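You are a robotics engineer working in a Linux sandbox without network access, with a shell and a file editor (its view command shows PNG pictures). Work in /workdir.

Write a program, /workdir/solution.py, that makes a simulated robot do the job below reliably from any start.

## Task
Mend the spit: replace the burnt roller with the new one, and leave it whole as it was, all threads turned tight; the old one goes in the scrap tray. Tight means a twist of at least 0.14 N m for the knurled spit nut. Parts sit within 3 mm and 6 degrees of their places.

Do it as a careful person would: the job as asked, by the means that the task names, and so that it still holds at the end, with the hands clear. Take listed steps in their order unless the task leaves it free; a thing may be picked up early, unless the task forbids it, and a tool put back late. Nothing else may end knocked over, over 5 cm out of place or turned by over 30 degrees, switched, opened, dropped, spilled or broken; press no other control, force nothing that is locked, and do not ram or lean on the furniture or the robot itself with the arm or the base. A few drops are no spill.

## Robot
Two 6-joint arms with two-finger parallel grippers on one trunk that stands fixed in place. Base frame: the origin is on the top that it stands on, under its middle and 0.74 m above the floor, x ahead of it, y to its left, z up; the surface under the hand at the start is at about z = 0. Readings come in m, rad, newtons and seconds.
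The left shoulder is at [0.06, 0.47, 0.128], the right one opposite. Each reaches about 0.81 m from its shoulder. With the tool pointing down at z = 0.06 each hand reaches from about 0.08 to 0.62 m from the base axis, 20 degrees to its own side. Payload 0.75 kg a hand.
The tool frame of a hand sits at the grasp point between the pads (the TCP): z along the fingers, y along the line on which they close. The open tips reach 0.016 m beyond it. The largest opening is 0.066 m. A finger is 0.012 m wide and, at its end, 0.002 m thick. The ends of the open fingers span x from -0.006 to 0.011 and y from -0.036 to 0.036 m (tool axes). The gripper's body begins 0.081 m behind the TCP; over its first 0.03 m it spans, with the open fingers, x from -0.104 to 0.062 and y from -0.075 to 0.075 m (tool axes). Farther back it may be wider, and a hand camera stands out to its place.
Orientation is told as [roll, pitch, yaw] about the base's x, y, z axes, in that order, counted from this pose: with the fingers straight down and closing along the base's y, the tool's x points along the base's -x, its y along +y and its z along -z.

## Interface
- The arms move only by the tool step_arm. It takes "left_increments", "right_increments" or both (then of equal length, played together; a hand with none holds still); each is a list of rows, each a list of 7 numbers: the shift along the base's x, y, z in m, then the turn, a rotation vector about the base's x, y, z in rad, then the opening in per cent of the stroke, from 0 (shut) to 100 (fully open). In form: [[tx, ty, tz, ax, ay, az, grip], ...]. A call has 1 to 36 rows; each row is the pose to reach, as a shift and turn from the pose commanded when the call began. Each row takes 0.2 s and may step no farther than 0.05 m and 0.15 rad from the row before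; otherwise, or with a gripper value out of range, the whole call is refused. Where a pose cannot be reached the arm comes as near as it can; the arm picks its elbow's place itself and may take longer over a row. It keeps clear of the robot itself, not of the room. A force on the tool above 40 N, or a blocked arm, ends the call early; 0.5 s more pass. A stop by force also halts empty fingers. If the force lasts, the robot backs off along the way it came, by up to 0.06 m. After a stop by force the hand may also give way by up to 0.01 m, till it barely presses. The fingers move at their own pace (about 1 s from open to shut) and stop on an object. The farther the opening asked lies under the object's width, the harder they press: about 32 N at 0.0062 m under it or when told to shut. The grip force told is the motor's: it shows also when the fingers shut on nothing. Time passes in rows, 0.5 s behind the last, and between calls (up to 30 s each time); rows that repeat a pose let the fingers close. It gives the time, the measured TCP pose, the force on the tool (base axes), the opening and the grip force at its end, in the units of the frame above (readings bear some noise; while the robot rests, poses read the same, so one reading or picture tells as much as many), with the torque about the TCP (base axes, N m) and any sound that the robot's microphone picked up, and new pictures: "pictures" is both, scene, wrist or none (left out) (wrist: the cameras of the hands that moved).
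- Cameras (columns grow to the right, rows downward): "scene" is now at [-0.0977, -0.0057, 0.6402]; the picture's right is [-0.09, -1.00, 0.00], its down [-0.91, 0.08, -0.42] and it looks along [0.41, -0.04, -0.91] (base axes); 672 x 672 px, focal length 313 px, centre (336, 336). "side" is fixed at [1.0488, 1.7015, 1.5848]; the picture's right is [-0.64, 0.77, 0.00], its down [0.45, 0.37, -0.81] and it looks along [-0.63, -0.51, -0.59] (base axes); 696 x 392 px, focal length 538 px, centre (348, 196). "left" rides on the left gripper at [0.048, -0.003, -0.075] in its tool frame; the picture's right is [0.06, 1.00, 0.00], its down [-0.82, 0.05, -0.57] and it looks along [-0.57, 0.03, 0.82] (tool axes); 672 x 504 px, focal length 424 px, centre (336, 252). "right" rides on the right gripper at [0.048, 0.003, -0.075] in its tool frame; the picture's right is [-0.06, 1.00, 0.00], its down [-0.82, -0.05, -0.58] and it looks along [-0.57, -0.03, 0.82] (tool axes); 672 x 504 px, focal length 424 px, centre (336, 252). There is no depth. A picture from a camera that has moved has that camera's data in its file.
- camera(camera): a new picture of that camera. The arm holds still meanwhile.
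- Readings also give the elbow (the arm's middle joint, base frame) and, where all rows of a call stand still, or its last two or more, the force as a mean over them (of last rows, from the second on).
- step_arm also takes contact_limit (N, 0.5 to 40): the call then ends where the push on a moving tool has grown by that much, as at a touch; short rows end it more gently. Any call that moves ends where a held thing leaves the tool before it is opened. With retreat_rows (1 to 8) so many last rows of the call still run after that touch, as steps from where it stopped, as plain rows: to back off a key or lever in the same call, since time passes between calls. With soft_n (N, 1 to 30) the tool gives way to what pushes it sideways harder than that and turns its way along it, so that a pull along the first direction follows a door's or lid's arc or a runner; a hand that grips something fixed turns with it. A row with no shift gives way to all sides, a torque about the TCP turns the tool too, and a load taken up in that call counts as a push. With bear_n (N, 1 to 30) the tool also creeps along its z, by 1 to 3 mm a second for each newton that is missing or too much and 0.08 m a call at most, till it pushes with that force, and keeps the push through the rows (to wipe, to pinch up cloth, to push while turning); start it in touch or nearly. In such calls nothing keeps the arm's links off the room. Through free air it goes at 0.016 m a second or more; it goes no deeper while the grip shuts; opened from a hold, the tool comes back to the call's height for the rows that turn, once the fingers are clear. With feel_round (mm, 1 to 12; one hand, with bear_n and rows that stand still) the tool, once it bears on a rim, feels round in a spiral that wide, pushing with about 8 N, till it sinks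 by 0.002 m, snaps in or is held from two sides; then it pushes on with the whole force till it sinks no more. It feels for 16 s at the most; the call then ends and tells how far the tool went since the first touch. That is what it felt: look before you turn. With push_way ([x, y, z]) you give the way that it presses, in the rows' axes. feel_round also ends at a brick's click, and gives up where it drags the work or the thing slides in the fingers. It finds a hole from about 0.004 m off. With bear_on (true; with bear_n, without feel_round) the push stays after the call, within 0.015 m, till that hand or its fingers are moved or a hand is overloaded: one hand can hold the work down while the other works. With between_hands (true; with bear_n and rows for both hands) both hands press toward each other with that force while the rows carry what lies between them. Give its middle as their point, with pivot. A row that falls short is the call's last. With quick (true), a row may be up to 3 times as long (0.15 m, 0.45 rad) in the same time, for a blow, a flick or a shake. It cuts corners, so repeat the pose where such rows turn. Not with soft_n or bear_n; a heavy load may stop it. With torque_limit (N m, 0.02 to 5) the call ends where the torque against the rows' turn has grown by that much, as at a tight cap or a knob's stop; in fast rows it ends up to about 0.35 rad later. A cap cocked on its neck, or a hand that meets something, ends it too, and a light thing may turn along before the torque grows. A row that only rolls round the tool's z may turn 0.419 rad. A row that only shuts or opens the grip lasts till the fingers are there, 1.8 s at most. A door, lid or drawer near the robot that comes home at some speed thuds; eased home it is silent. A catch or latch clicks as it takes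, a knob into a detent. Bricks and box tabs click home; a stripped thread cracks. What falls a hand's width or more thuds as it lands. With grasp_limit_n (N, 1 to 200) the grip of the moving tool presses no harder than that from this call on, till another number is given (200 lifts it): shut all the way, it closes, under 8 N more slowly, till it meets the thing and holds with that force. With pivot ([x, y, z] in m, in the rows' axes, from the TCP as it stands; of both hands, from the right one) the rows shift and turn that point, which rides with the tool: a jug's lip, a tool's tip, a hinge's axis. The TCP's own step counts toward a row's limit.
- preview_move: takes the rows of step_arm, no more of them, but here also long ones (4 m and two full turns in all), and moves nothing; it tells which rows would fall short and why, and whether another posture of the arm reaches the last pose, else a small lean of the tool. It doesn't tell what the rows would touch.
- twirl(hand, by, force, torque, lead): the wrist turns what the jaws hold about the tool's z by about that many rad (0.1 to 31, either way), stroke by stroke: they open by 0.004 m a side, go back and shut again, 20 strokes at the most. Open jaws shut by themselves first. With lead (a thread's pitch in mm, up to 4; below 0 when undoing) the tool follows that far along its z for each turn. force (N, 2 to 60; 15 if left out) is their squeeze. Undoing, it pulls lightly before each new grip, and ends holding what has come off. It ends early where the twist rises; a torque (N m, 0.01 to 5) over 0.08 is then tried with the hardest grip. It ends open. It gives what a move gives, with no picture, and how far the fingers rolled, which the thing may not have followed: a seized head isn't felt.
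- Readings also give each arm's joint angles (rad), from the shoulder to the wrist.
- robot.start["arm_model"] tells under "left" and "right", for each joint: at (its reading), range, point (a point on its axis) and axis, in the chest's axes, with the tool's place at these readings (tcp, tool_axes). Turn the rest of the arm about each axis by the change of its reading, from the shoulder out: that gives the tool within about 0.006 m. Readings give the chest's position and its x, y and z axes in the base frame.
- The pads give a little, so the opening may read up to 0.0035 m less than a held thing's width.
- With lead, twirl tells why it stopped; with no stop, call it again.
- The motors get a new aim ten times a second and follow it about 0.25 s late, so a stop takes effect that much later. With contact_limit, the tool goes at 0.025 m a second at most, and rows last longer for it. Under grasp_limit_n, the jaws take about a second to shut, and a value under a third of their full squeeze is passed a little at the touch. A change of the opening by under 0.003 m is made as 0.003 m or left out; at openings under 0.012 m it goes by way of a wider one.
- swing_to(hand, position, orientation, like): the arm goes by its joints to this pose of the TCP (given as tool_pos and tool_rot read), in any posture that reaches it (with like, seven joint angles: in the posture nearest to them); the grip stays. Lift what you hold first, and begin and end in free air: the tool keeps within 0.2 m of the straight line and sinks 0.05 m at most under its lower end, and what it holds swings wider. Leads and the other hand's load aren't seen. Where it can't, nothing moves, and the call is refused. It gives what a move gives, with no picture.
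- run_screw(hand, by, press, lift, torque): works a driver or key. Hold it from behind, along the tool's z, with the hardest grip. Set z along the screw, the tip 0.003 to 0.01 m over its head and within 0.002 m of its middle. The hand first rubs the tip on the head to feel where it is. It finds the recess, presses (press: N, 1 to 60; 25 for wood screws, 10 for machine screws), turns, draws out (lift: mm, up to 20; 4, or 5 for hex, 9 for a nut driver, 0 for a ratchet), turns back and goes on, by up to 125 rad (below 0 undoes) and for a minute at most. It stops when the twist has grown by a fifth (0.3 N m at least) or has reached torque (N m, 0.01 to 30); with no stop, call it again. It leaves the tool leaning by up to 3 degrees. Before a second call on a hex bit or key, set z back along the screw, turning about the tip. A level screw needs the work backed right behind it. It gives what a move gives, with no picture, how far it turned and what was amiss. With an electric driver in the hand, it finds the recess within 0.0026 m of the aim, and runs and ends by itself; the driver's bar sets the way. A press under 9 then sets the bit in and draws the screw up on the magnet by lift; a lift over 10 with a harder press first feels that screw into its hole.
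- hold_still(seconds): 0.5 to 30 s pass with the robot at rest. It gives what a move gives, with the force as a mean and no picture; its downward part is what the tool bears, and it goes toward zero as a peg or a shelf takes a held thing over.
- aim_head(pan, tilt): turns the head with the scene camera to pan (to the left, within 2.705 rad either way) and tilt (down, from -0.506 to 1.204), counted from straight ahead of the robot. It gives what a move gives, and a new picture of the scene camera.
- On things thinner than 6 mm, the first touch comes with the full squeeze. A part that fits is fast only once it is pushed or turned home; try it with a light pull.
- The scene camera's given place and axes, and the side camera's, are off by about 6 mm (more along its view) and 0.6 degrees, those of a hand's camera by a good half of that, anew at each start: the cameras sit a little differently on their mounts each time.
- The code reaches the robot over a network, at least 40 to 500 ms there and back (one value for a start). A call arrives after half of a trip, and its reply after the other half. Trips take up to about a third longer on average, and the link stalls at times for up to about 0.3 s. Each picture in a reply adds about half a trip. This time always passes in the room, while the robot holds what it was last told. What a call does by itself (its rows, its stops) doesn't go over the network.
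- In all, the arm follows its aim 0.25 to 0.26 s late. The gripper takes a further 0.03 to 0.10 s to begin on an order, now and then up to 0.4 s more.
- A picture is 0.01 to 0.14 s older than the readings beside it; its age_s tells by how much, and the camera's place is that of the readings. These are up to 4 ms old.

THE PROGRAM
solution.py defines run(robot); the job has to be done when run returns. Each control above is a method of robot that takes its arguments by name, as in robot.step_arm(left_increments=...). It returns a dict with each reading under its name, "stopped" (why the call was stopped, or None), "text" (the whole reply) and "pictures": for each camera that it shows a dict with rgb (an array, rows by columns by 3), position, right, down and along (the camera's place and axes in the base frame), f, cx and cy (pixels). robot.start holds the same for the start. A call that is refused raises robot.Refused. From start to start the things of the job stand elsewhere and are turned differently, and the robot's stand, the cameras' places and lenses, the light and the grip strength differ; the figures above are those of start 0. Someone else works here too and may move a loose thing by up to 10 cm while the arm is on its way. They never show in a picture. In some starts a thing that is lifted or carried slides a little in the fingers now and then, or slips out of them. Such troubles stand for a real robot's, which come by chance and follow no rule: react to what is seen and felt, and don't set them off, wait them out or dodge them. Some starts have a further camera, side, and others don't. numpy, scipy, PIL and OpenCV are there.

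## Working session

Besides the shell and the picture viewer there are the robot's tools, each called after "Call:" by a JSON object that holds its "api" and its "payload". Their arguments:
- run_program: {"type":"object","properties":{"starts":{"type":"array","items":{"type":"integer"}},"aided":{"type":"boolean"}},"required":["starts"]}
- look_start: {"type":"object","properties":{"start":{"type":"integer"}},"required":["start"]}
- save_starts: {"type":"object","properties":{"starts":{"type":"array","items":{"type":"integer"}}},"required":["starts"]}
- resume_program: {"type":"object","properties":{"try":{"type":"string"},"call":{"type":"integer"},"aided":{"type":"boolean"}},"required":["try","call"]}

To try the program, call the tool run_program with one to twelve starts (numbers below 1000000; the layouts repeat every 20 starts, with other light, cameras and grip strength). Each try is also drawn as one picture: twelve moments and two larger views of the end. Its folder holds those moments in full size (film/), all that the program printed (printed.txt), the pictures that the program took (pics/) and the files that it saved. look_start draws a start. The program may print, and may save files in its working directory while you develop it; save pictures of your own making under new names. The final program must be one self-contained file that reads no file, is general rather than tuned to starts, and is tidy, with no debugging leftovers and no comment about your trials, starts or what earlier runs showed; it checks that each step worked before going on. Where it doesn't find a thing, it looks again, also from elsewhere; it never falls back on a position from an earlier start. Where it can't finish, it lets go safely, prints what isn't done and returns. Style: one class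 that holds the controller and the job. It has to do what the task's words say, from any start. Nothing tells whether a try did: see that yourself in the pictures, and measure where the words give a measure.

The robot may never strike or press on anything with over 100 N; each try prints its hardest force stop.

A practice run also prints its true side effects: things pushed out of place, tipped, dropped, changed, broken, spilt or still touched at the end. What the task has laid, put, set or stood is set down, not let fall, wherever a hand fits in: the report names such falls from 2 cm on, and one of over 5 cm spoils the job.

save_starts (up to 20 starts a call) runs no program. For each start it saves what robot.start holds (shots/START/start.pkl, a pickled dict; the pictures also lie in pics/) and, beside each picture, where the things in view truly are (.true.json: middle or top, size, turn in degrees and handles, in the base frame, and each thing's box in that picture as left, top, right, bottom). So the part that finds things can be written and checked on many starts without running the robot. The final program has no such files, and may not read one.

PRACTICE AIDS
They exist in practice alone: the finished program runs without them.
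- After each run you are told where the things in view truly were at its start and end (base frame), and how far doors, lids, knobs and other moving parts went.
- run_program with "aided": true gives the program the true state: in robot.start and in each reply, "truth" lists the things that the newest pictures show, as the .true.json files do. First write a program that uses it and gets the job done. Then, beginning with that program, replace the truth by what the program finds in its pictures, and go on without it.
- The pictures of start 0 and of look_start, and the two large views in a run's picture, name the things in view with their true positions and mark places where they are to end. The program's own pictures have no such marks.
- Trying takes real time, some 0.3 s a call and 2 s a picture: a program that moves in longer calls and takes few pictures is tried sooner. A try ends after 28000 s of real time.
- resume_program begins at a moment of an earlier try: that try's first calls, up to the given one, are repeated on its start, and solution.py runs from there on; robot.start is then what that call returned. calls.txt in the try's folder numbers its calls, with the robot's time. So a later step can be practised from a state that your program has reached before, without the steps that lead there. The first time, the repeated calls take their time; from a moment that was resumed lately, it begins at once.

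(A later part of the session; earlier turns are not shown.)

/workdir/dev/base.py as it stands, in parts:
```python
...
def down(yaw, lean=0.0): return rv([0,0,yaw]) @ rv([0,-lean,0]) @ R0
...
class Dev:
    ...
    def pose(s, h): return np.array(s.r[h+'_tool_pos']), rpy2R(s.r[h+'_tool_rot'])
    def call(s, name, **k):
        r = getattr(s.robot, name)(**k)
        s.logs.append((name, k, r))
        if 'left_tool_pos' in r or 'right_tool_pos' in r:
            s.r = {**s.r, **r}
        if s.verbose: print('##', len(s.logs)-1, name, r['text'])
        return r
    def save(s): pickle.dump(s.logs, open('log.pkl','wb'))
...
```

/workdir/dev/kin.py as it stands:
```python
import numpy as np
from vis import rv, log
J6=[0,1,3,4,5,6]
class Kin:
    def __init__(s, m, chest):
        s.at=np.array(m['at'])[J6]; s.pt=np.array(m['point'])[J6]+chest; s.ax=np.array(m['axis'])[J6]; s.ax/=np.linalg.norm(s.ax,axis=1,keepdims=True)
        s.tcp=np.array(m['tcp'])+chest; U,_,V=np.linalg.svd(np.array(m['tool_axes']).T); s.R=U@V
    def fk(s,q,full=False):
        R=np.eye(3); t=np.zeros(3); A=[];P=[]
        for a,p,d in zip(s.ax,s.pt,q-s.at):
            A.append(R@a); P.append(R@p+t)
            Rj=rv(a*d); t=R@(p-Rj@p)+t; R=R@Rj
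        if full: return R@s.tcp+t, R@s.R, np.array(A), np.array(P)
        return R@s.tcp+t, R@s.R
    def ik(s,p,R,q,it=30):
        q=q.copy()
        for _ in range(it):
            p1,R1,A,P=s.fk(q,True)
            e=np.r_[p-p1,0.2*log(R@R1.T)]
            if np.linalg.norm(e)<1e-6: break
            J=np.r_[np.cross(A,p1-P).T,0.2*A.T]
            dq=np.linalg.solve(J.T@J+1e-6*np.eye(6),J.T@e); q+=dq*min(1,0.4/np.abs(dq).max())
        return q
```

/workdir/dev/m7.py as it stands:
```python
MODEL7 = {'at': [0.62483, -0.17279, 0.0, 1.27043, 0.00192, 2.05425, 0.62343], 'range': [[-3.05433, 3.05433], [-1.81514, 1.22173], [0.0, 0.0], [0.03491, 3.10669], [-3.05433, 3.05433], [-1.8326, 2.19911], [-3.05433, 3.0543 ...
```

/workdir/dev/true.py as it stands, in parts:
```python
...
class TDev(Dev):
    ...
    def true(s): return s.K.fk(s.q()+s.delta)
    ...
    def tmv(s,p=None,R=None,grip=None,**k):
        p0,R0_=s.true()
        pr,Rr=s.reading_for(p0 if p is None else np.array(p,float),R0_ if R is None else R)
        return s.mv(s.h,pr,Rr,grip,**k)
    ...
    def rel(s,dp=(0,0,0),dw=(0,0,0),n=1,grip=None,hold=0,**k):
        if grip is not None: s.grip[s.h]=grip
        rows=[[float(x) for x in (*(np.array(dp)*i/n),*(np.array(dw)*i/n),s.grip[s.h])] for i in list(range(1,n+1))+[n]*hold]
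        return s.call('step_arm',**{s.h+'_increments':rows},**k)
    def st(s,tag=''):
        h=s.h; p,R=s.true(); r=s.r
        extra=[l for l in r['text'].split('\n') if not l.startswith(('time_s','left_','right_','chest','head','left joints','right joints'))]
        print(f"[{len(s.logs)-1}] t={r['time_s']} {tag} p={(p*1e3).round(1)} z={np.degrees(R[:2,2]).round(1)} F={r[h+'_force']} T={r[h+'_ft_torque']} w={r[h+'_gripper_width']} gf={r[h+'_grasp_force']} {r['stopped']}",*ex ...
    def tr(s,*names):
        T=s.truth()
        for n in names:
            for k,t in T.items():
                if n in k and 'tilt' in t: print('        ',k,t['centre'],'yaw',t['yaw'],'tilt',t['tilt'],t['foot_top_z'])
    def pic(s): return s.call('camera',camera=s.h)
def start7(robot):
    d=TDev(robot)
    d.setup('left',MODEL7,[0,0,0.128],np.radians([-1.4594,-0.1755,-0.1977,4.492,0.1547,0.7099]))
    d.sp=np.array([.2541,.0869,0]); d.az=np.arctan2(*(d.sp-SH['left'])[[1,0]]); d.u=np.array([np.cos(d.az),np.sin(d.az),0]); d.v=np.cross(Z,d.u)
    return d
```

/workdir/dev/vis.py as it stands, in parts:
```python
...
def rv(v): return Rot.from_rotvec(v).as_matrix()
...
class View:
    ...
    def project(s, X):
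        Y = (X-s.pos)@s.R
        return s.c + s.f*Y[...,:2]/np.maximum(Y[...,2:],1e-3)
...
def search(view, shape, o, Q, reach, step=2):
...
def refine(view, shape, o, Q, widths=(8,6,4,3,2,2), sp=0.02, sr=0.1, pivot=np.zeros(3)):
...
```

View /workdir/v/a.png

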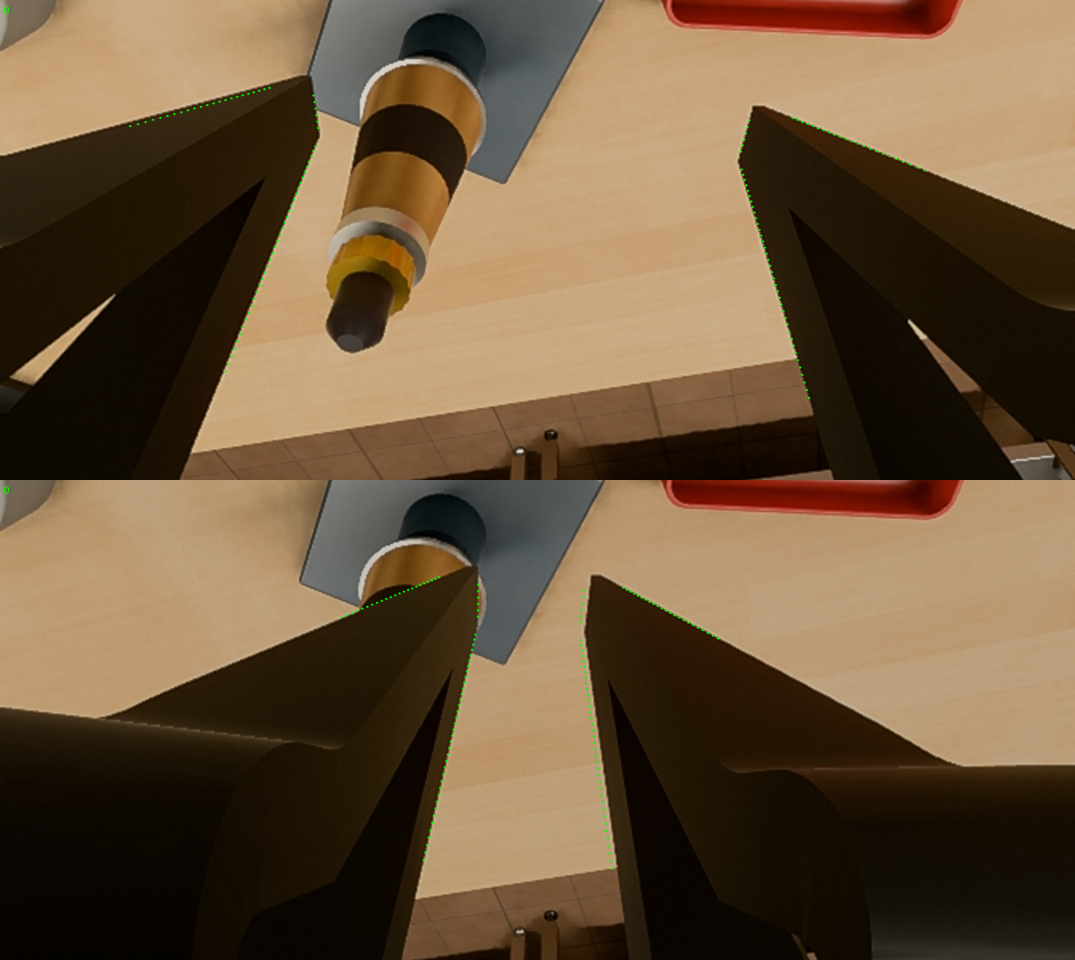

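```bash
cd /workdir; cat > dev/shapes.py <<'EOF'
def spit_shape(top):
    """top: number of stack parts on: large, mid, small, disc, nut, cap"""
    h=.068; zt=.014; c=np.array([(h,h),(-h,h),(-h,-h),(h,-h)])
    cones=[(.090,.093,.03,.03)]; rims=[(.03,.093),(.0278,.093)]
    parts=[([(.093,.125,.0278,.0238)],[(.0238,.125)]),([(.125,.157,.0238,.020)],[(.020,.157)]),([(.157,.189,.020,.016)],[(.016,.189)]),
           ([(.189,.197,.017,.017)],[(.017,.189),(.017,.197)]),([(.2006,.2117,.0138,.0138)],[(.0138,.2006),(.0138,.2117)]),([(.2117,.230,.009,.009),(.230,.236,.009,.004)],[(.004,.236)])]
    for a,b in parts[:top]: cones+=a; rims+=b
    if top<6: cones.append((.212,.2245,.0025,.0025))
    lines=[((*(c[i]*.95+c[(i+1)%4]*.05),zt),(*(c[i]*.05+c[(i+1)%4]*.95),zt)) for i in range(4)]
    return dict(cones=cones+[(zt,.06,.024,.021)],rims=rims,sides=cones,lines=lines)
MOUNT=np.array([.0045775,.0011973-.0008,-.0003465-.001]); MROT=rv(np.radians([.3526,.1199,.013]))
def true_view(d,r=None):
    r=r or d.r; v=View(r['pictures'][d.h]); p,R=d.pose(d.h); pt,Rt=d.true()
    v.pos=pt+Rt@((v.pos-p)@R+MOUNT); v.R=Rt@MROT@R.T@v.R
    w=r[d.h+'_gripper_width']
    for sg in (-1,1):
        y=w/2-.001
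        P=np.array([[.0115,sg*y,.017],[-.002,sg*y,.017],[-.012,sg*y,-.05],[0.0,sg*(y+.06),-.05],[.018,sg*(y+.04),-.03]])
        cv2.fillPoly(v.free,[v.project(pt+P@Rt.T).astype(np.int32)],0)
    return v
def see_spit(d,top,z,tag=''):
    if d.h not in d.r['pictures']: d.pic()
    v=true_view(d); S=spit_shape(top); o,Q,sc=search(v,S,d.sp,rv([0,0,np.radians(5)]),16)
    o,Q,info=refine(v,S,o,Q,widths=(6,4,3,2,2),pivot=np.array([0,0,.2]))
    c=o+Q@[0,0,z]; p,R=d.true()
    print('     see',tag,(c*1e3).round(1),'axis',np.degrees(Q[:2,2]).round(1),'in tool',((c-p)@R*1e3).round(1),round(info['frac'],2))
    return c
EOF
cat > dev/mk.sh <<'EOF'
cd /workdir; (cat dev/base.py dev/vis.py; grep -v '^from vis' dev/kin.py; cat dev/m7.py dev/true.py dev/shapes.py dev/$1) > solution.py; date
EOF
cat > dev/e8.py <<'EOF'
def run(robot):
    d=start7(robot); R=down(d.az); d.grip['left']=65
    try:
        d.pic(); c=see_spit(d,5,.2145); off=R@[-.0025,0,0]
        d.tmv(c+off+.06*Z,R); d.tmv(c+off+.035*Z,R,step=.01); d.tmv(c+off+.02*Z,R,step=.01); d.st(); d.tmv(c+off+.002*Z,R,step=.005,pictures='wrist'); d.st('at nut'); see_spit(d,5,.2145)
        d.rel(grip=0,grasp_limit_n=200,hold=3,pictures='wrist'); d.st('gripped'); see_spit(d,5,.2145); d.tr('nut','spindle')
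        for i in range(3):
            r=d.call('twirl',hand='left',by=-6.0,force=40,lead=-1.25,torque=0.6); d.st('twirl'); d.pic(); d.tr('nut','spindle'); see_spit(d,4,.2145)
    finally:
        d.save()
EOF
sh dev/mk.sh e8.py
```

```text
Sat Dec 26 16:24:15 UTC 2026
```

Call:
{"api": "resume_program", "payload": {"try": "007_start7", "call": 46, "aided": true}}

```text
start 7: the program crashed; ended at 53 s after 2 calls; force stops 0; side effects: none; picture: runs/009_start7/film.png
truly, at the start (base frame, m): spit stand middle [0.253, 0.089, 0.03], turned 5.0 degrees; spit spindle middle [0.253, 0.089, 0.121], turned 5.0 degrees; large roller middle [0.253, 0.089, 0.109], turned 5.0 degrees; new roller middle [0.263, 0.371, 0.024], turned -127.0 degrees; small roller middle [0.253, 0.089, 0.173], turned 5.0 degrees; end disc middle [0.253, 0.089, 0.193], turned 5.0 degrees; knurled spit nut middle [0.253, 0.089, 0.205], turned 5.0 degrees; spit end cap middle [0.253, 0.089, 0.225], turned 5.0 degrees; burnt roller middle [0.253, 0.089, 0.141], turned 5.0 degrees; cone spit scrap top [0.381, 0.257, 0.004], turned 28.0 degrees; roller board middle [0.225, 0.327, 0.01], turned 42.0 degrees; scrap tray middle [0.381, 0.257, 0.018], turned 28.0 degrees
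truly, at the end (base frame, m): spit stand middle [0.253, 0.089, 0.03], turned 5.0 degrees; spit spindle middle [0.252, 0.089, 0.121], turned 5.0 degrees; large roller middle [0.253, 0.089, 0.109], turned 5.0 degrees; new roller middle [0.263, 0.371, 0.024], turned -127.0 degrees; small roller middle [0.253, 0.089, 0.173], turned 5.0 degrees; end disc middle [0.253, 0.089, 0.193], turned 4.0 degrees; knurled spit nut middle [0.252, 0.089, 0.205], turned 5.0 degrees; spit end cap middle [0.359, 0.105, 0.012], turned 1.0 degrees; burnt roller middle [0.253, 0.089, 0.141], turned 5.0 degrees; cone spit scrap top [0.381, 0.257, 0.004], turned 28.0 degrees; scrap tray middle [0.381, 0.257, 0.018], turned 28.0 degrees; roller board middle [0.225, 0.327, 0.01], turned 42.0 degrees; cone spit leaflet middle [-0.113, 0.166, 0.133], turned 54.0 degrees
Traceback (most recent call last):
  File "solution.py", line 264, in run
    d.pic(); c=see_spit(d,5,.2145); off=R@[-.0025,0,0]
               ~~~~~~~~^^^^^^^^^^^
  File "solution.py", line 256, in see_spit
    v=true_view(d); S=spit_shape(top); o,Q,sc=search(v,S,d.sp,rv([0,0,np.radians(5)]),16)
  File "solution.py", line 246, in true_view
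    r=r or d.r; v=View(r['pictures'][d.h]); p,R=d.pose(d.h); pt,Rt=d.true()
                       ~~~~~~~~~~~~~^^^^^
KeyError: 'left'
```

```bash
cd /workdir; ls dev runs; cat dev/base.py; cat dev/true.py; cat dev/e8.py; cat dev/mk.sh
```

```text
dev:
base.py
e1.py
e2.py
e3.py
e4.py
e5.py
e6.py
e7.py
e8.py
f5.pkl
kin.py
m7.py
mk.sh
mos.py
ov.py
shapes.py
t1.py
t2.py
t3.py
t4.py
t5.py
t6.py
true.py
vis.py

runs:
002_start0
003_start0
004_start0
005_start7
006_start7
007_start7
008_start7
009_start7
import pickle, time
import numpy as np
from scipy.spatial.transform import Rotation as Rot
np.set_printoptions(precision=4, suppress=True, linewidth=200)
R0 = np.diag([-1.0, 1.0, -1.0])
def rpy2R(r): return Rot.from_euler('xyz', r).as_matrix() @ R0
def R2rpy(R): return Rot.from_matrix(R @ R0.T).as_euler('xyz')
def rv(v): return Rot.from_rotvec(v).as_matrix()
def log(R): return Rot.from_matrix(R).as_rotvec()
def down(yaw, lean=0.0): return rv([0,0,yaw]) @ rv([0,-lean,0]) @ R0
SH = {'left': np.array([0.06,0.47,0.128]), 'right': np.array([0.06,-0.47,0.128])}
class Dev:
    def __init__(s, robot):
        s.robot = robot; s.r = robot.start; s.logs = [('start', {}, robot.start)]
        s.cmd = {h: s.pose(h) for h in SH}
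        s.grip = {h: 100.0 for h in SH}
        s.verbose = False
    def pose(s, h): return np.array(s.r[h+'_tool_pos']), rpy2R(s.r[h+'_tool_rot'])
    def call(s, name, **k):
        r = getattr(s.robot, name)(**k)
        s.logs.append((name, k, r))
        if 'left_tool_pos' in r or 'right_tool_pos' in r:
            s.r = {**s.r, **r}
        if s.verbose: print('##', len(s.logs)-1, name, r['text'])
        return r
    def save(s): pickle.dump(s.logs, open('log.pkl','wb'))
    def show(s, h, tag=''):
        p,R = s.pose(h); c,C = s.cmd[h]
        print(f"[{len(s.logs)-1}] t={s.r['time_s']} {tag} {h} p={p} err_mm={(p-c)*1e3} rerr_deg={np.degrees(log(R@C.T)).round(2)} F={s.r[h+'_force']} T={s.r[h+'_ft_torque']} w={s.r[h+'_gripper_width']} gf={s.r[h+'_grasp_force']} stop={s.r['stopped']}")
    def go(s, h, p=None, R=None, grip=None, step=0.03, astep=0.12, hold=0, **k):
        c,C = s.cmd[h]
        p = c if p is None else np.array(p,float); R = C if R is None else R
        if grip is not None: s.grip[h] = grip
        d = p-c; w = log(R@C.T)
        n = int(max(1, np.ceil(np.linalg.norm(d)/step), np.ceil(np.linalg.norm(w)/astep)))
        assert n+hold <= 36
        rows = [[*(d*i/n), *(w*i/n), s.grip[h]] for i in list(range(1,n+1))+[n]*hold]
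        rows = [[float(x) for x in r] for r in rows]
        r = s.call('step_arm', **{h+'_increments': rows}, **k)
        s.cmd[h] = (p,R)
        return r
    def truth(s, r=None):
        return {t['name']: t for t in (r or s.r).get('truth', [])}
    def mv(s, h, p=None, R=None, grip=None, step=0.03, astep=0.12, hold=0, **k):
        c,C = s.pose(h)
        p = c if p is None else np.array(p,float); R = C if R is None else R
        s.cmd[h]=(c,C)
        r = s.go(h,p,R,grip,step,astep,hold,**k)
        for l in r['text'].split('\n'):
            if 'out of reach' in l: print('   !!',l)
        return r
Z=np.array([0,0,1.])
class TDev(Dev):
    def setup(s,h,model,chest,delta):
        s.h=h; s.K=Kin(model,np.array(chest)); s.delta=delta
    def q(s):
        p,R=s.pose(s.h); return s.K.ik(p,R,np.array(s.r[s.h+'_joint angles'])[J6])
    def true(s): return s.K.fk(s.q()+s.delta)
    def reading_for(s,p,R): return s.K.fk(s.K.ik(p,R,s.q()+s.delta)-s.delta)
    def tmv(s,p=None,R=None,grip=None,**k):
        p0,R0_=s.true()
        pr,Rr=s.reading_for(p0 if p is None else np.array(p,float),R0_ if R is None else R)
        return s.mv(s.h,pr,Rr,grip,**k)
    def settle(s,p,R,tol=0.0007,n=8,quiet=False):
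        for i in range(n):
            p0,R0_=s.true(); e=p-p0
            if not quiet: print('      settle',(e*1e3).round(1),np.degrees(log(R@R0_.T)).round(1))
            if np.linalg.norm(e)<tol: break
            s.tmv(p,R)
    def rel(s,dp=(0,0,0),dw=(0,0,0),n=1,grip=None,hold=0,**k):
        if grip is not None: s.grip[s.h]=grip
        rows=[[float(x) for x in (*(np.array(dp)*i/n),*(np.array(dw)*i/n),s.grip[s.h])] for i in list(range(1,n+1))+[n]*hold]
        return s.call('step_arm',**{s.h+'_increments':rows},**k)
    def st(s,tag=''):
        h=s.h; p,R=s.true(); r=s.r
        extra=[l for l in r['text'].split('\n') if not l.startswith(('time_s','left_','right_','chest','head','left joints','right joints'))]
        print(f"[{len(s.logs)-1}] t={r['time_s']} {tag} p={(p*1e3).round(1)} z={np.degrees(R[:2,2]).round(1)} F={r[h+'_force']} T={r[h+'_ft_torque']} w={r[h+'_gripper_width']} gf={r[h+'_grasp_force']} {r['stopped']}",*extra)
    def tr(s,*names):
        T=s.truth()
        for n in names:
            for k,t in T.items():
                if n in k and 'tilt' in t: print('        ',k,t['centre'],'yaw',t['yaw'],'tilt',t['tilt'],t['foot_top_z'])
    def pic(s): return s.call('camera',camera=s.h)
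def start7(robot):
    d=TDev(robot)
    d.setup('left',MODEL7,[0,0,0.128],np.radians([-1.4594,-0.1755,-0.1977,4.492,0.1547,0.7099]))
    d.sp=np.array([.2541,.0869,0]); d.az=np.arctan2(*(d.sp-SH['left'])[[1,0]]); d.u=np.array([np.cos(d.az),np.sin(d.az),0]); d.v=np.cross(Z,d.u)
    return d
def run(robot):
    d=start7(robot); R=down(d.az); d.grip['left']=65
    try:
        d.pic(); c=see_spit(d,5,.2145); off=R@[-.0025,0,0]
        d.tmv(c+off+.06*Z,R); d.tmv(c+off+.035*Z,R,step=.01); d.tmv(c+off+.02*Z,R,step=.01); d.st(); d.tmv(c+off+.002*Z,R,step=.005,pictures='wrist'); d.st('at nut'); see_spit(d,5,.2145)
        d.rel(grip=0,grasp_limit_n=200,hold=3,pictures='wrist'); d.st('gripped'); see_spit(d,5,.2145); d.tr('nut','spindle')
        for i in range(3):
            r=d.call('twirl',hand='left',by=-6.0,force=40,lead=-1.25,torque=0.6); d.st('twirl'); d.pic(); d.tr('nut','spindle'); see_spit(d,4,.2145)
    finally:
        d.save()
cd /workdir; (cat dev/base.py dev/vis.py; grep -v '^from vis' dev/kin.py; cat dev/m7.py dev/true.py dev/shapes.py dev/$1) > solution.py; date
```

```bash
cd /workdir; cat dev/vis.py; cat dev/kin.py; cat dev/shapes.py; cat dev/m7.py; cat dev/mos.py
```

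```text
import numpy as np, cv2
from scipy.spatial.transform import Rotation as Rot
def rv(v): return Rot.from_rotvec(v).as_matrix()
def log(R): return Rot.from_matrix(R).as_rotvec()
class View:
    def __init__(s, pic):
        s.rgb = pic['rgb']; s.pos = np.array(pic['position'], float)
        U,_,V = np.linalg.svd(np.array([pic['right'],pic['down'],pic['along']]).T); s.R = U@V
        s.f = pic['f']; s.c = np.array([pic['cx'],pic['cy']])-0.5
        s.h, s.w = s.rgb.shape[:2]
        lab = cv2.cvtColor(s.rgb.astype(np.float32)/255, cv2.COLOR_RGB2Lab)
        s.lab = cv2.GaussianBlur(lab, (0,0), 0.8)
        s.gx = cv2.Sobel(s.lab, cv2.CV_32F, 1, 0, ksize=3)/8; s.gy = cv2.Sobel(s.lab, cv2.CV_32F, 0, 1, ksize=3)/8
        s.free = np.ones((s.h,s.w), np.uint8)
    def project(s, X):
        Y = (X-s.pos)@s.R
        return s.c + s.f*Y[...,:2]/np.maximum(Y[...,2:],1e-3)
    def ray(s, uv):
        uv=np.asarray(uv,float)
        d = np.concatenate([(uv-s.c)/s.f, np.ones(uv.shape[:-1]+(1,))],-1)@s.R.T
        return d/np.linalg.norm(d,axis=-1,keepdims=True)
    def sample(s, im, uv):
        return cv2.remap(im, uv[...,0].astype(np.float32), uv[...,1].astype(np.float32), cv2.INTER_LINEAR, borderMode=cv2.BORDER_CONSTANT)
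    def usable(s, uv, m=3):
        ok = (uv[:,0]>m)&(uv[:,0]<s.w-1-m)&(uv[:,1]>m)&(uv[:,1]<s.h-1-m)
        i = np.clip(uv.round().astype(int),0,[s.w-1,s.h-1])
        return ok & (s.free[i[:,1],i[:,0]]>0)

def hidden(P, eye, cones, shrink=2e-4):
    d = eye-P; out = np.zeros(len(P), bool)
    dz = np.where(np.abs(d[:,2])<1e-9, 1e-9, d[:,2])
    for z0,z1,r0,r1 in cones:
        ta,tb = (z0+shrink/2-P[:,2])/dz, (z1-shrink/2-P[:,2])/dz
        lo,hi = np.maximum(np.minimum(ta,tb),0), np.minimum(np.maximum(ta,tb),1)
        k = (r1-r0)/(z1-z0); ra = r0-shrink+k*(P[:,2]-z0); rb = k*dz
        a = d[:,0]**2+d[:,1]**2-rb**2; b = P[:,0]*d[:,0]+P[:,1]*d[:,1]-ra*rb; c = P[:,0]**2+P[:,1]**2-ra**2
        tm = np.clip(-b/np.where(np.abs(a)<1e-12,1e-12,a),lo,hi)
        f = np.min([a*t*t+2*b*t+c for t in (lo,hi,tm)],0)
        out |= (lo<hi)&(f<0)
    return out

def outline(shape, eye, f, gap=5.0):
    P,T,G = [],[],[]
    def px(z): return f/np.linalg.norm(eye-[0,0,z])
    g=0
    for r,z in shape['rims']:
        n = int(np.clip(2*np.pi*r*px(z)/gap,10,90)); a = (np.arange(n)+.5)*2*np.pi/n
        P.append(np.stack([r*np.cos(a),r*np.sin(a),z+0*a],1)); T.append(np.stack([-np.sin(a),np.cos(a),0*a],1)); G+= [g]*n; g+=1
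    D = np.hypot(*eye[:2]); az = np.arctan2(eye[1],eye[0])
    for z0,z1,r0,r1 in shape['sides']:
        rc = r0+(r1-r0)*(eye[2]-z0)/(z1-z0)
        if abs(rc)<D:
            for sg in (1,-1):
                a = az+sg*np.arccos(rc/D); e=np.array([np.cos(a),np.sin(a),0])
                A,B = r0*e+[0,0,z0], r1*e+[0,0,z1]
                n = int(np.clip(np.linalg.norm(np.cross(B-A,(eye-A)/np.linalg.norm(eye-A)))*px(z0)/gap,1,30)); t=((np.arange(n)+.5)/n)[:,None]
                P.append(A+t*(B-A)); T.append(np.tile(sg*(B-A)/np.linalg.norm(B-A),(n,1))); G+=[g]*n
        g+=1
    for A,B in shape.get('lines',[]):
        A,B=np.array(A),np.array(B)
        n = int(np.clip(np.linalg.norm(B-A)*px(A[2])/gap,2,40)); t=((np.arange(n)+.5)/n)[:,None]
        P.append(A+t*(B-A)); T.append(np.tile((B-A)/np.linalg.norm(B-A),(n,1))); G+=[g]*n; g+=1
    P,T,G = np.concatenate(P),np.concatenate(T),np.array(G)
    ok = ~hidden(P,eye,shape['cones'])
    return P[ok],T[ok],G[ok]

def edges_in(view, shape, o, Q, gap=5.0):
    P,T,G = outline(shape, (view.pos-o)@Q, view.f, gap)
    X = P@Q.T+o; uv = view.project(X); t = view.project(X+1e-4*T@Q.T)-uv
    n = np.stack([t[:,1],-t[:,0]],1); n/=np.maximum(np.linalg.norm(n,axis=1,keepdims=True),1e-9)
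    return P,uv,n,G

def strength(view, uv, n):
    g = view.sample(view.gx,uv)*n[...,:1]+view.sample(view.gy,uv)*n[...,1:]
    return np.linalg.norm(g,axis=-1)

def match(view, uv, n, W):
    k = np.arange(-W,W+.1,0.5)
    S = strength(view, uv[:,None]+k[None,:,None]*n[:,None], n[:,None])
    peak = (S[:,1:-1]>=S[:,:-2])&(S[:,1:-1]>S[:,2:])
    sc = np.where(peak, S[:,1:-1]/(S[:,1:-1]+4)*np.exp(-.5*(k[1:-1]/(0.7*W))**2), 0)
    j = sc.argmax(1)+1; i=np.arange(len(uv))
    a,b,c = S[i,j-1],S[i,j],S[i,j+1]
    off = k[j]+0.5*np.clip(0.5*(a-c)/np.minimum(a-2*b+c,-1e-6),-.5,.5)
    return off, np.where(sc.max(1)>0,b,0)

def search(view, shape, o, Q, reach, step=2):
    P,uv,n,G = edges_in(view,shape,o,Q,8)
    k = np.arange(-reach,reach+1,step); sh = np.stack(np.meshgrid(k,k),-1).reshape(-1,2)
    S = strength(view, uv[None]+sh[:,None], n[None])
    S = S/(S+4)*view.sample(view.free, uv[None]+sh[:,None])
    sc = cv2.GaussianBlur(S.mean(1).reshape(len(k),-1),(0,0),0.8).ravel()
    b = sh[sc.argmax()]; c = uv.mean(0)
    w = np.cross(view.ray(c),view.ray(c+b)); Rm = rv(w)
    return view.pos+Rm@(o-view.pos), Rm@Q, sc.max()

def refine(view, shape, o, Q, widths=(8,6,4,3,2,2), sp=0.02, sr=0.1, pivot=np.zeros(3)):
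    o0,Q0 = o.copy(),Q.copy()
    for W in widths:
        P,uv,n,G = edges_in(view,shape,o,Q)
        ok = view.usable(uv); P,uv,n,G = P[ok],uv[ok],n[ok],G[ok]
        off,st = match(view,uv,n,W)
        tgt = uv+off[:,None]*n; base = st**2/(st**2+2.0**2)
        for it in range(4):
            X = P@Q.T+o; Y=(X-view.pos)@view.R; res = ((tgt-view.project(X))*n).sum(1)
            J = (view.f/Y[:,2:]*np.concatenate([n,-(n*Y[:,:2]).sum(1,keepdims=True)/Y[:,2:]],1))@view.R.T
            c = o+Q@pivot
            A = np.concatenate([J,np.cross(X-c,J)],1)
            w = base/(1+(res/(0.3*W))**2)**2
            pri = np.array([sp]*3+[sr]*3)**-2.0*4
            e = np.concatenate([o0+Q0@pivot-c, log(Q0@Q.T)])
            H = A.T@(A*w[:,None])+np.diag(pri)
            dx = np.linalg.solve(H, A.T@(w*res)+pri*e)
            Q = rv(dx[3:])@Q; o = c+dx[:3]-Q@pivot
    good = (np.abs(res)<1.0)&(st>1.5)
    return o,Q,dict(frac=good.mean(), n=len(good), rms=np.sqrt((w*res**2).sum()/w.sum()), P=P,G=G,tgt=tgt,nrm=n,w=w,res=res,good=good,H=H)

def draw(view, shape, o, Q, info=None, z=2, im=None):
    im = cv2.resize(view.rgb,None,fx=z,fy=z,interpolation=cv2.INTER_CUBIC) if im is None else im
    P,uv,n,G = edges_in(view,shape,o,Q,4)
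    for p in uv: cv2.circle(im,tuple((((p+.5)*z-.5)*8).astype(int).tolist()),6,(0,255,0),-1,cv2.LINE_AA,3)
    return im
import numpy as np
from vis import rv, log
J6=[0,1,3,4,5,6]
class Kin:
    def __init__(s, m, chest):
        s.at=np.array(m['at'])[J6]; s.pt=np.array(m['point'])[J6]+chest; s.ax=np.array(m['axis'])[J6]; s.ax/=np.linalg.norm(s.ax,axis=1,keepdims=True)
        s.tcp=np.array(m['tcp'])+chest; U,_,V=np.linalg.svd(np.array(m['tool_axes']).T); s.R=U@V
    def fk(s,q,full=False):
        R=np.eye(3); t=np.zeros(3); A=[];P=[]
        for a,p,d in zip(s.ax,s.pt,q-s.at):
            A.append(R@a); P.append(R@p+t)
            Rj=rv(a*d); t=R@(p-Rj@p)+t; R=R@Rj
        if full: return R@s.tcp+t, R@s.R, np.array(A), np.array(P)
        return R@s.tcp+t, R@s.R
    def ik(s,p,R,q,it=30):
        q=q.copy()
        for _ in range(it):
            p1,R1,A,P=s.fk(q,True)
            e=np.r_[p-p1,0.2*log(R@R1.T)]
            if np.linalg.norm(e)<1e-6: break
            J=np.r_[np.cross(A,p1-P).T,0.2*A.T]
            dq=np.linalg.solve(J.T@J+1e-6*np.eye(6),J.T@e); q+=dq*min(1,0.4/np.abs(dq).max())
        return q
def spit_shape(top):
    """top: number of stack parts on: large, mid, small, disc, nut, cap"""
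    h=.068; zt=.014; c=np.array([(h,h),(-h,h),(-h,-h),(h,-h)])
    cones=[(.090,.093,.03,.03)]; rims=[(.03,.093),(.0278,.093)]
    parts=[([(.093,.125,.0278,.0238)],[(.0238,.125)]),([(.125,.157,.0238,.020)],[(.020,.157)]),([(.157,.189,.020,.016)],[(.016,.189)]),
           ([(.189,.197,.017,.017)],[(.017,.189),(.017,.197)]),([(.2006,.2117,.0138,.0138)],[(.0138,.2006),(.0138,.2117)]),([(.2117,.230,.009,.009),(.230,.236,.009,.004)],[(.004,.236)])]
    for a,b in parts[:top]: cones+=a; rims+=b
    if top<6: cones.append((.212,.2245,.0025,.0025))
    lines=[((*(c[i]*.95+c[(i+1)%4]*.05),zt),(*(c[i]*.05+c[(i+1)%4]*.95),zt)) for i in range(4)]
    return dict(cones=cones+[(zt,.06,.024,.021)],rims=rims,sides=cones,lines=lines)
MOUNT=np.array([.0045775,.0011973-.0008,-.0003465-.001]); MROT=rv(np.radians([.3526,.1199,.013]))
def true_view(d,r=None):
    r=r or d.r; v=View(r['pictures'][d.h]); p,R=d.pose(d.h); pt,Rt=d.true()
    v.pos=pt+Rt@((v.pos-p)@R+MOUNT); v.R=Rt@MROT@R.T@v.R
    w=r[d.h+'_gripper_width']
    for sg in (-1,1):
        y=w/2-.001
        P=np.array([[.0115,sg*y,.017],[-.002,sg*y,.017],[-.012,sg*y,-.05],[0.0,sg*(y+.06),-.05],[.018,sg*(y+.04),-.03]])
        cv2.fillPoly(v.free,[v.project(pt+P@Rt.T).astype(np.int32)],0)
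    return v
def see_spit(d,top,z,tag=''):
    if d.h not in d.r['pictures']: d.pic()
    v=true_view(d); S=spit_shape(top); o,Q,sc=search(v,S,d.sp,rv([0,0,np.radians(5)]),16)
    o,Q,info=refine(v,S,o,Q,widths=(6,4,3,2,2),pivot=np.array([0,0,.2]))
    c=o+Q@[0,0,z]; p,R=d.true()
    print('     see',tag,(c*1e3).round(1),'axis',np.degrees(Q[:2,2]).round(1),'in tool',((c-p)@R*1e3).round(1),round(info['frac'],2))
    return c
MODEL7 = {'at': [0.62483, -0.17279, 0.0, 1.27043, 0.00192, 2.05425, 0.62343], 'range': [[-3.05433, 3.05433], [-1.81514, 1.22173], [0.0, 0.0], [0.03491, 3.10669], [-3.05433, 3.05433], [-1.8326, 2.19911], [-3.05433, 3.05433]], 'point': [[0.06, 0.47, -0.048], [0.06, 0.47, 0.0], [0.06, 0.47, 0.0], [0.0657, 0.4659, 0.3058], [0.2101, 0.3617, 0.3969], [0.2823, 0.3096, 0.4425], [0.2813, 0.3101, 0.3378]], 'axis': [[0.0, 0.0, -1.0], [0.585, 0.811, 0.0], [0.0, 0.0, 0.0], [0.585, 0.811, 0.0], [-0.7219, 0.5208, -0.4557], [0.5857, 0.8105, -0.0016], [0.0094, -0.0047, 0.9999]], 'slides': [False, False, False, False, False, False, False], 'tcp': [0.2805, 0.3106, 0.2428], 'tool_axes': [[-1.0, 0.0015, 0.0086], [0.0016, 1.0, 0.0047], [-0.0086, 0.0047, -1.0]]}
import sys, pickle
from PIL import Image, ImageDraw
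def load(run): 
    import glob
    return pickle.load(open(glob.glob(f'/workdir/runs/{int(run):03d}_*/log.pkl')[0],'rb'))
def mosaic(ims, out='/workdir/v/a.png', cols=2, scale=1.0):
    ims=[(t,Image.fromarray(i) if not isinstance(i,Image.Image) else i) for t,i in ims]
    w=int(max(i.width for t,i in ims)*scale); h=int(max(i.height for t,i in ims)*scale)
    W=Image.new('RGB',(w*min(cols,len(ims)),h*((len(ims)+cols-1)//cols)))
    for k,(t,i) in enumerate(ims):
        i=i.resize((int(i.width*scale),int(i.height*scale)),Image.LANCZOS); ImageDraw.Draw(i).text((4,4),str(t),fill=(0,255,0))
        W.paste(i,((k%cols)*w,(k//cols)*h))
    W.save(out)
if __name__=='__main__':
    L=load(sys.argv[1]); cam=sys.argv[2]; idx=[int(x) for x in sys.argv[3].split(',')]
    mosaic([(i,L[i][2]['pictures'][cam]['rgb']) for i in idx], cols=int(sys.argv[4]) if len(sys.argv)>4 else 2, scale=float(sys.argv[5]) if len(sys.argv)>5 else 1)
```

```bash
cd /workdir; python3 - <<'E'
s=open('dev/base.py').read()
s=s.replace("""        if 'left_tool_pos' in r or 'right_tool_pos' in r:
            s.r = {**s.r, **r}""","""        if name!='preview_move':
            s.r = {**s.r, **r}""")
open('dev/base.py','w').write(s)
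E
sh dev/mk.sh e8.py
```

```text
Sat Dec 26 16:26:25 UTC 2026
```

Call:
{"api": "resume_program", "payload": {"try": "007_start7", "call": 46, "aided": true}}

```text
start 7: the program ran to its end; ended at 159 s after 12 calls; force stops 0; side effects: none; picture: runs/010_start7/film.png
truly, at the start (base frame, m): spit stand middle [0.253, 0.089, 0.03], turned 5.0 degrees; spit spindle middle [0.253, 0.089, 0.121], turned 5.0 degrees; large roller middle [0.253, 0.089, 0.109], turned 5.0 degrees; new roller middle [0.263, 0.371, 0.024], turned -127.0 degrees; small roller middle [0.253, 0.089, 0.173], turned 5.0 degrees; end disc middle [0.253, 0.089, 0.193], turned 5.0 degrees; knurled spit nut middle [0.253, 0.089, 0.205], turned 5.0 degrees; spit end cap middle [0.253, 0.089, 0.225], turned 5.0 degrees; burnt roller middle [0.253, 0.089, 0.141], turned 5.0 degrees; cone spit scrap top [0.381, 0.257, 0.004], turned 28.0 degrees; roller board middle [0.225, 0.327, 0.01], turned 42.0 degrees; scrap tray middle [0.381, 0.257, 0.018], turned 28.0 degrees
truly, at the end (base frame, m): spit stand middle [0.253, 0.089, 0.03], turned 5.0 degrees; spit spindle middle [0.252, 0.089, 0.121], turned 5.0 degrees; large roller middle [0.252, 0.089, 0.109], turned 5.0 degrees; new roller middle [0.263, 0.371, 0.024], turned -127.0 degrees; small roller middle [0.252, 0.088, 0.173], turned 5.0 degrees; end disc middle [0.253, 0.089, 0.193], turned 23.0 degrees; knurled spit nut middle [0.252, 0.089, 0.205], turned 137.0 degrees; spit end cap middle [0.359, 0.105, 0.012], turned 1.0 degrees; burnt roller middle [0.252, 0.089, 0.141], turned 5.0 degrees; cone spit scrap top [0.381, 0.257, 0.004], turned 28.0 degrees; scrap tray middle [0.381, 0.257, 0.018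], turned 28.0 degrees; roller board middle [0.225, 0.327, 0.01], turned 42.0 degrees; cone spit leaflet middle [-0.113, 0.166, 0.133], turned 54.0 degrees
     see  [253.8  86.4 214.7] axis [0. 0.] in tool [-6.   1.2 77.2] 0.93
[4] t=55.3  p=[254.9  82.1 226.7] z=[-0.5  1. ] F=[4.3, -11.8, 4.6] T=[0.16, 0.04, 0.08] w=0.0426 gf=0.0 None
[5] t=56.5 at nut p=[254.5  84.  214.2] z=[-0.4  0.6] F=[4.2, -12.6, 4.1] T=[0.18, 0.07, 0.03] w=0.0426 gf=0.0 None
     see  [253.7  86.1 214.4] axis [ 0.1 -0.2] in tool [ 2.3  0.2 -0.3] 0.79
[6] t=58.3 gripped p=[254.6  84.4 214.1] z=[-0.3  0.2] F=[4.6, -10.4, 2.3] T=[0.27, 0.1, 0.05] w=0.0268 gf=33.3 None
     see  [253.9  86.4 214.9] axis [ 0.2 -0. ] in tool [ 2.   0.3 -0.7] 0.82
         knurled spit nut [0.253, 0.089, 0.205] yaw 5.0 tilt 0 [0.198, 0.212]
         spit spindle [0.253, 0.089, 0.121] yaw 5.0 tilt 0 [0.016, 0.226]
[7] t=126.7 twirl p=[259.5  85.4 212.5] z=[-0.3 -0.5] F=[2.7, -6.1, 3.3] T=[0.21, 0.04, 0.02] w=0.066 gf=0.1 None fingers rolled: -2.653 strokes: 4
         knurled spit nut [0.253, 0.089, 0.205] yaw 137.0 tilt 0 [0.198, 0.212]
         spit spindle [0.253, 0.089, 0.121] yaw 5.0 tilt 0 [0.016, 0.226]
     see  [254.8  87.3 215. ] axis [-0. -0.] in tool [-3.6  3.6 -2.5] 0.88
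[9] t=156.3 twirl p=[258.9  87.  247.6] z=[-0.7  0.3] F=[-3.2, 6.9, -7.3] T=[-0.16, -0.13, -0.07] w=0.066 gf=0.2 the force on the tool changed by as much as was asked; the commanded pose is now the measured one stopped: the force on the tool changed by as much as was asked; the commanded pose is now the measured one fingers rolled: 0.0 strokes: 0
         knurled spit nut [0.252, 0.089, 0.205] yaw 137.0 tilt 0 [0.198, 0.212]
         spit spindle [0.252, 0.089, 0.121] yaw 5.0 tilt 0 [0.016, 0.226]
     see  [255.   87.1 215.6] axis [0.2 0.2] in tool [ 1.3  3.3 32. ] 0.75
[11] t=159.1 twirl p=[259.2  87.1 248.1] z=[-0.6  0.1] F=[-0.1, -1.2, -1.1] T=[0.18, 0.01, 0.01] w=0.0 gf=25.4 the jaws are shut, and hold nothing fingers rolled: 0.0 strokes: 0 stopped: the jaws are shut, and hold nothing
         knurled spit nut [0.252, 0.089, 0.205] yaw 137.0 tilt 0 [0.198, 0.212]
         spit spindle [0.252, 0.089, 0.121] yaw 5.0 tilt 0 [0.016, 0.226]
     see  [254.7  86.6 216.6] axis [0.2 0.1] in tool [ 2.   3.7 31.5] 0.81
```

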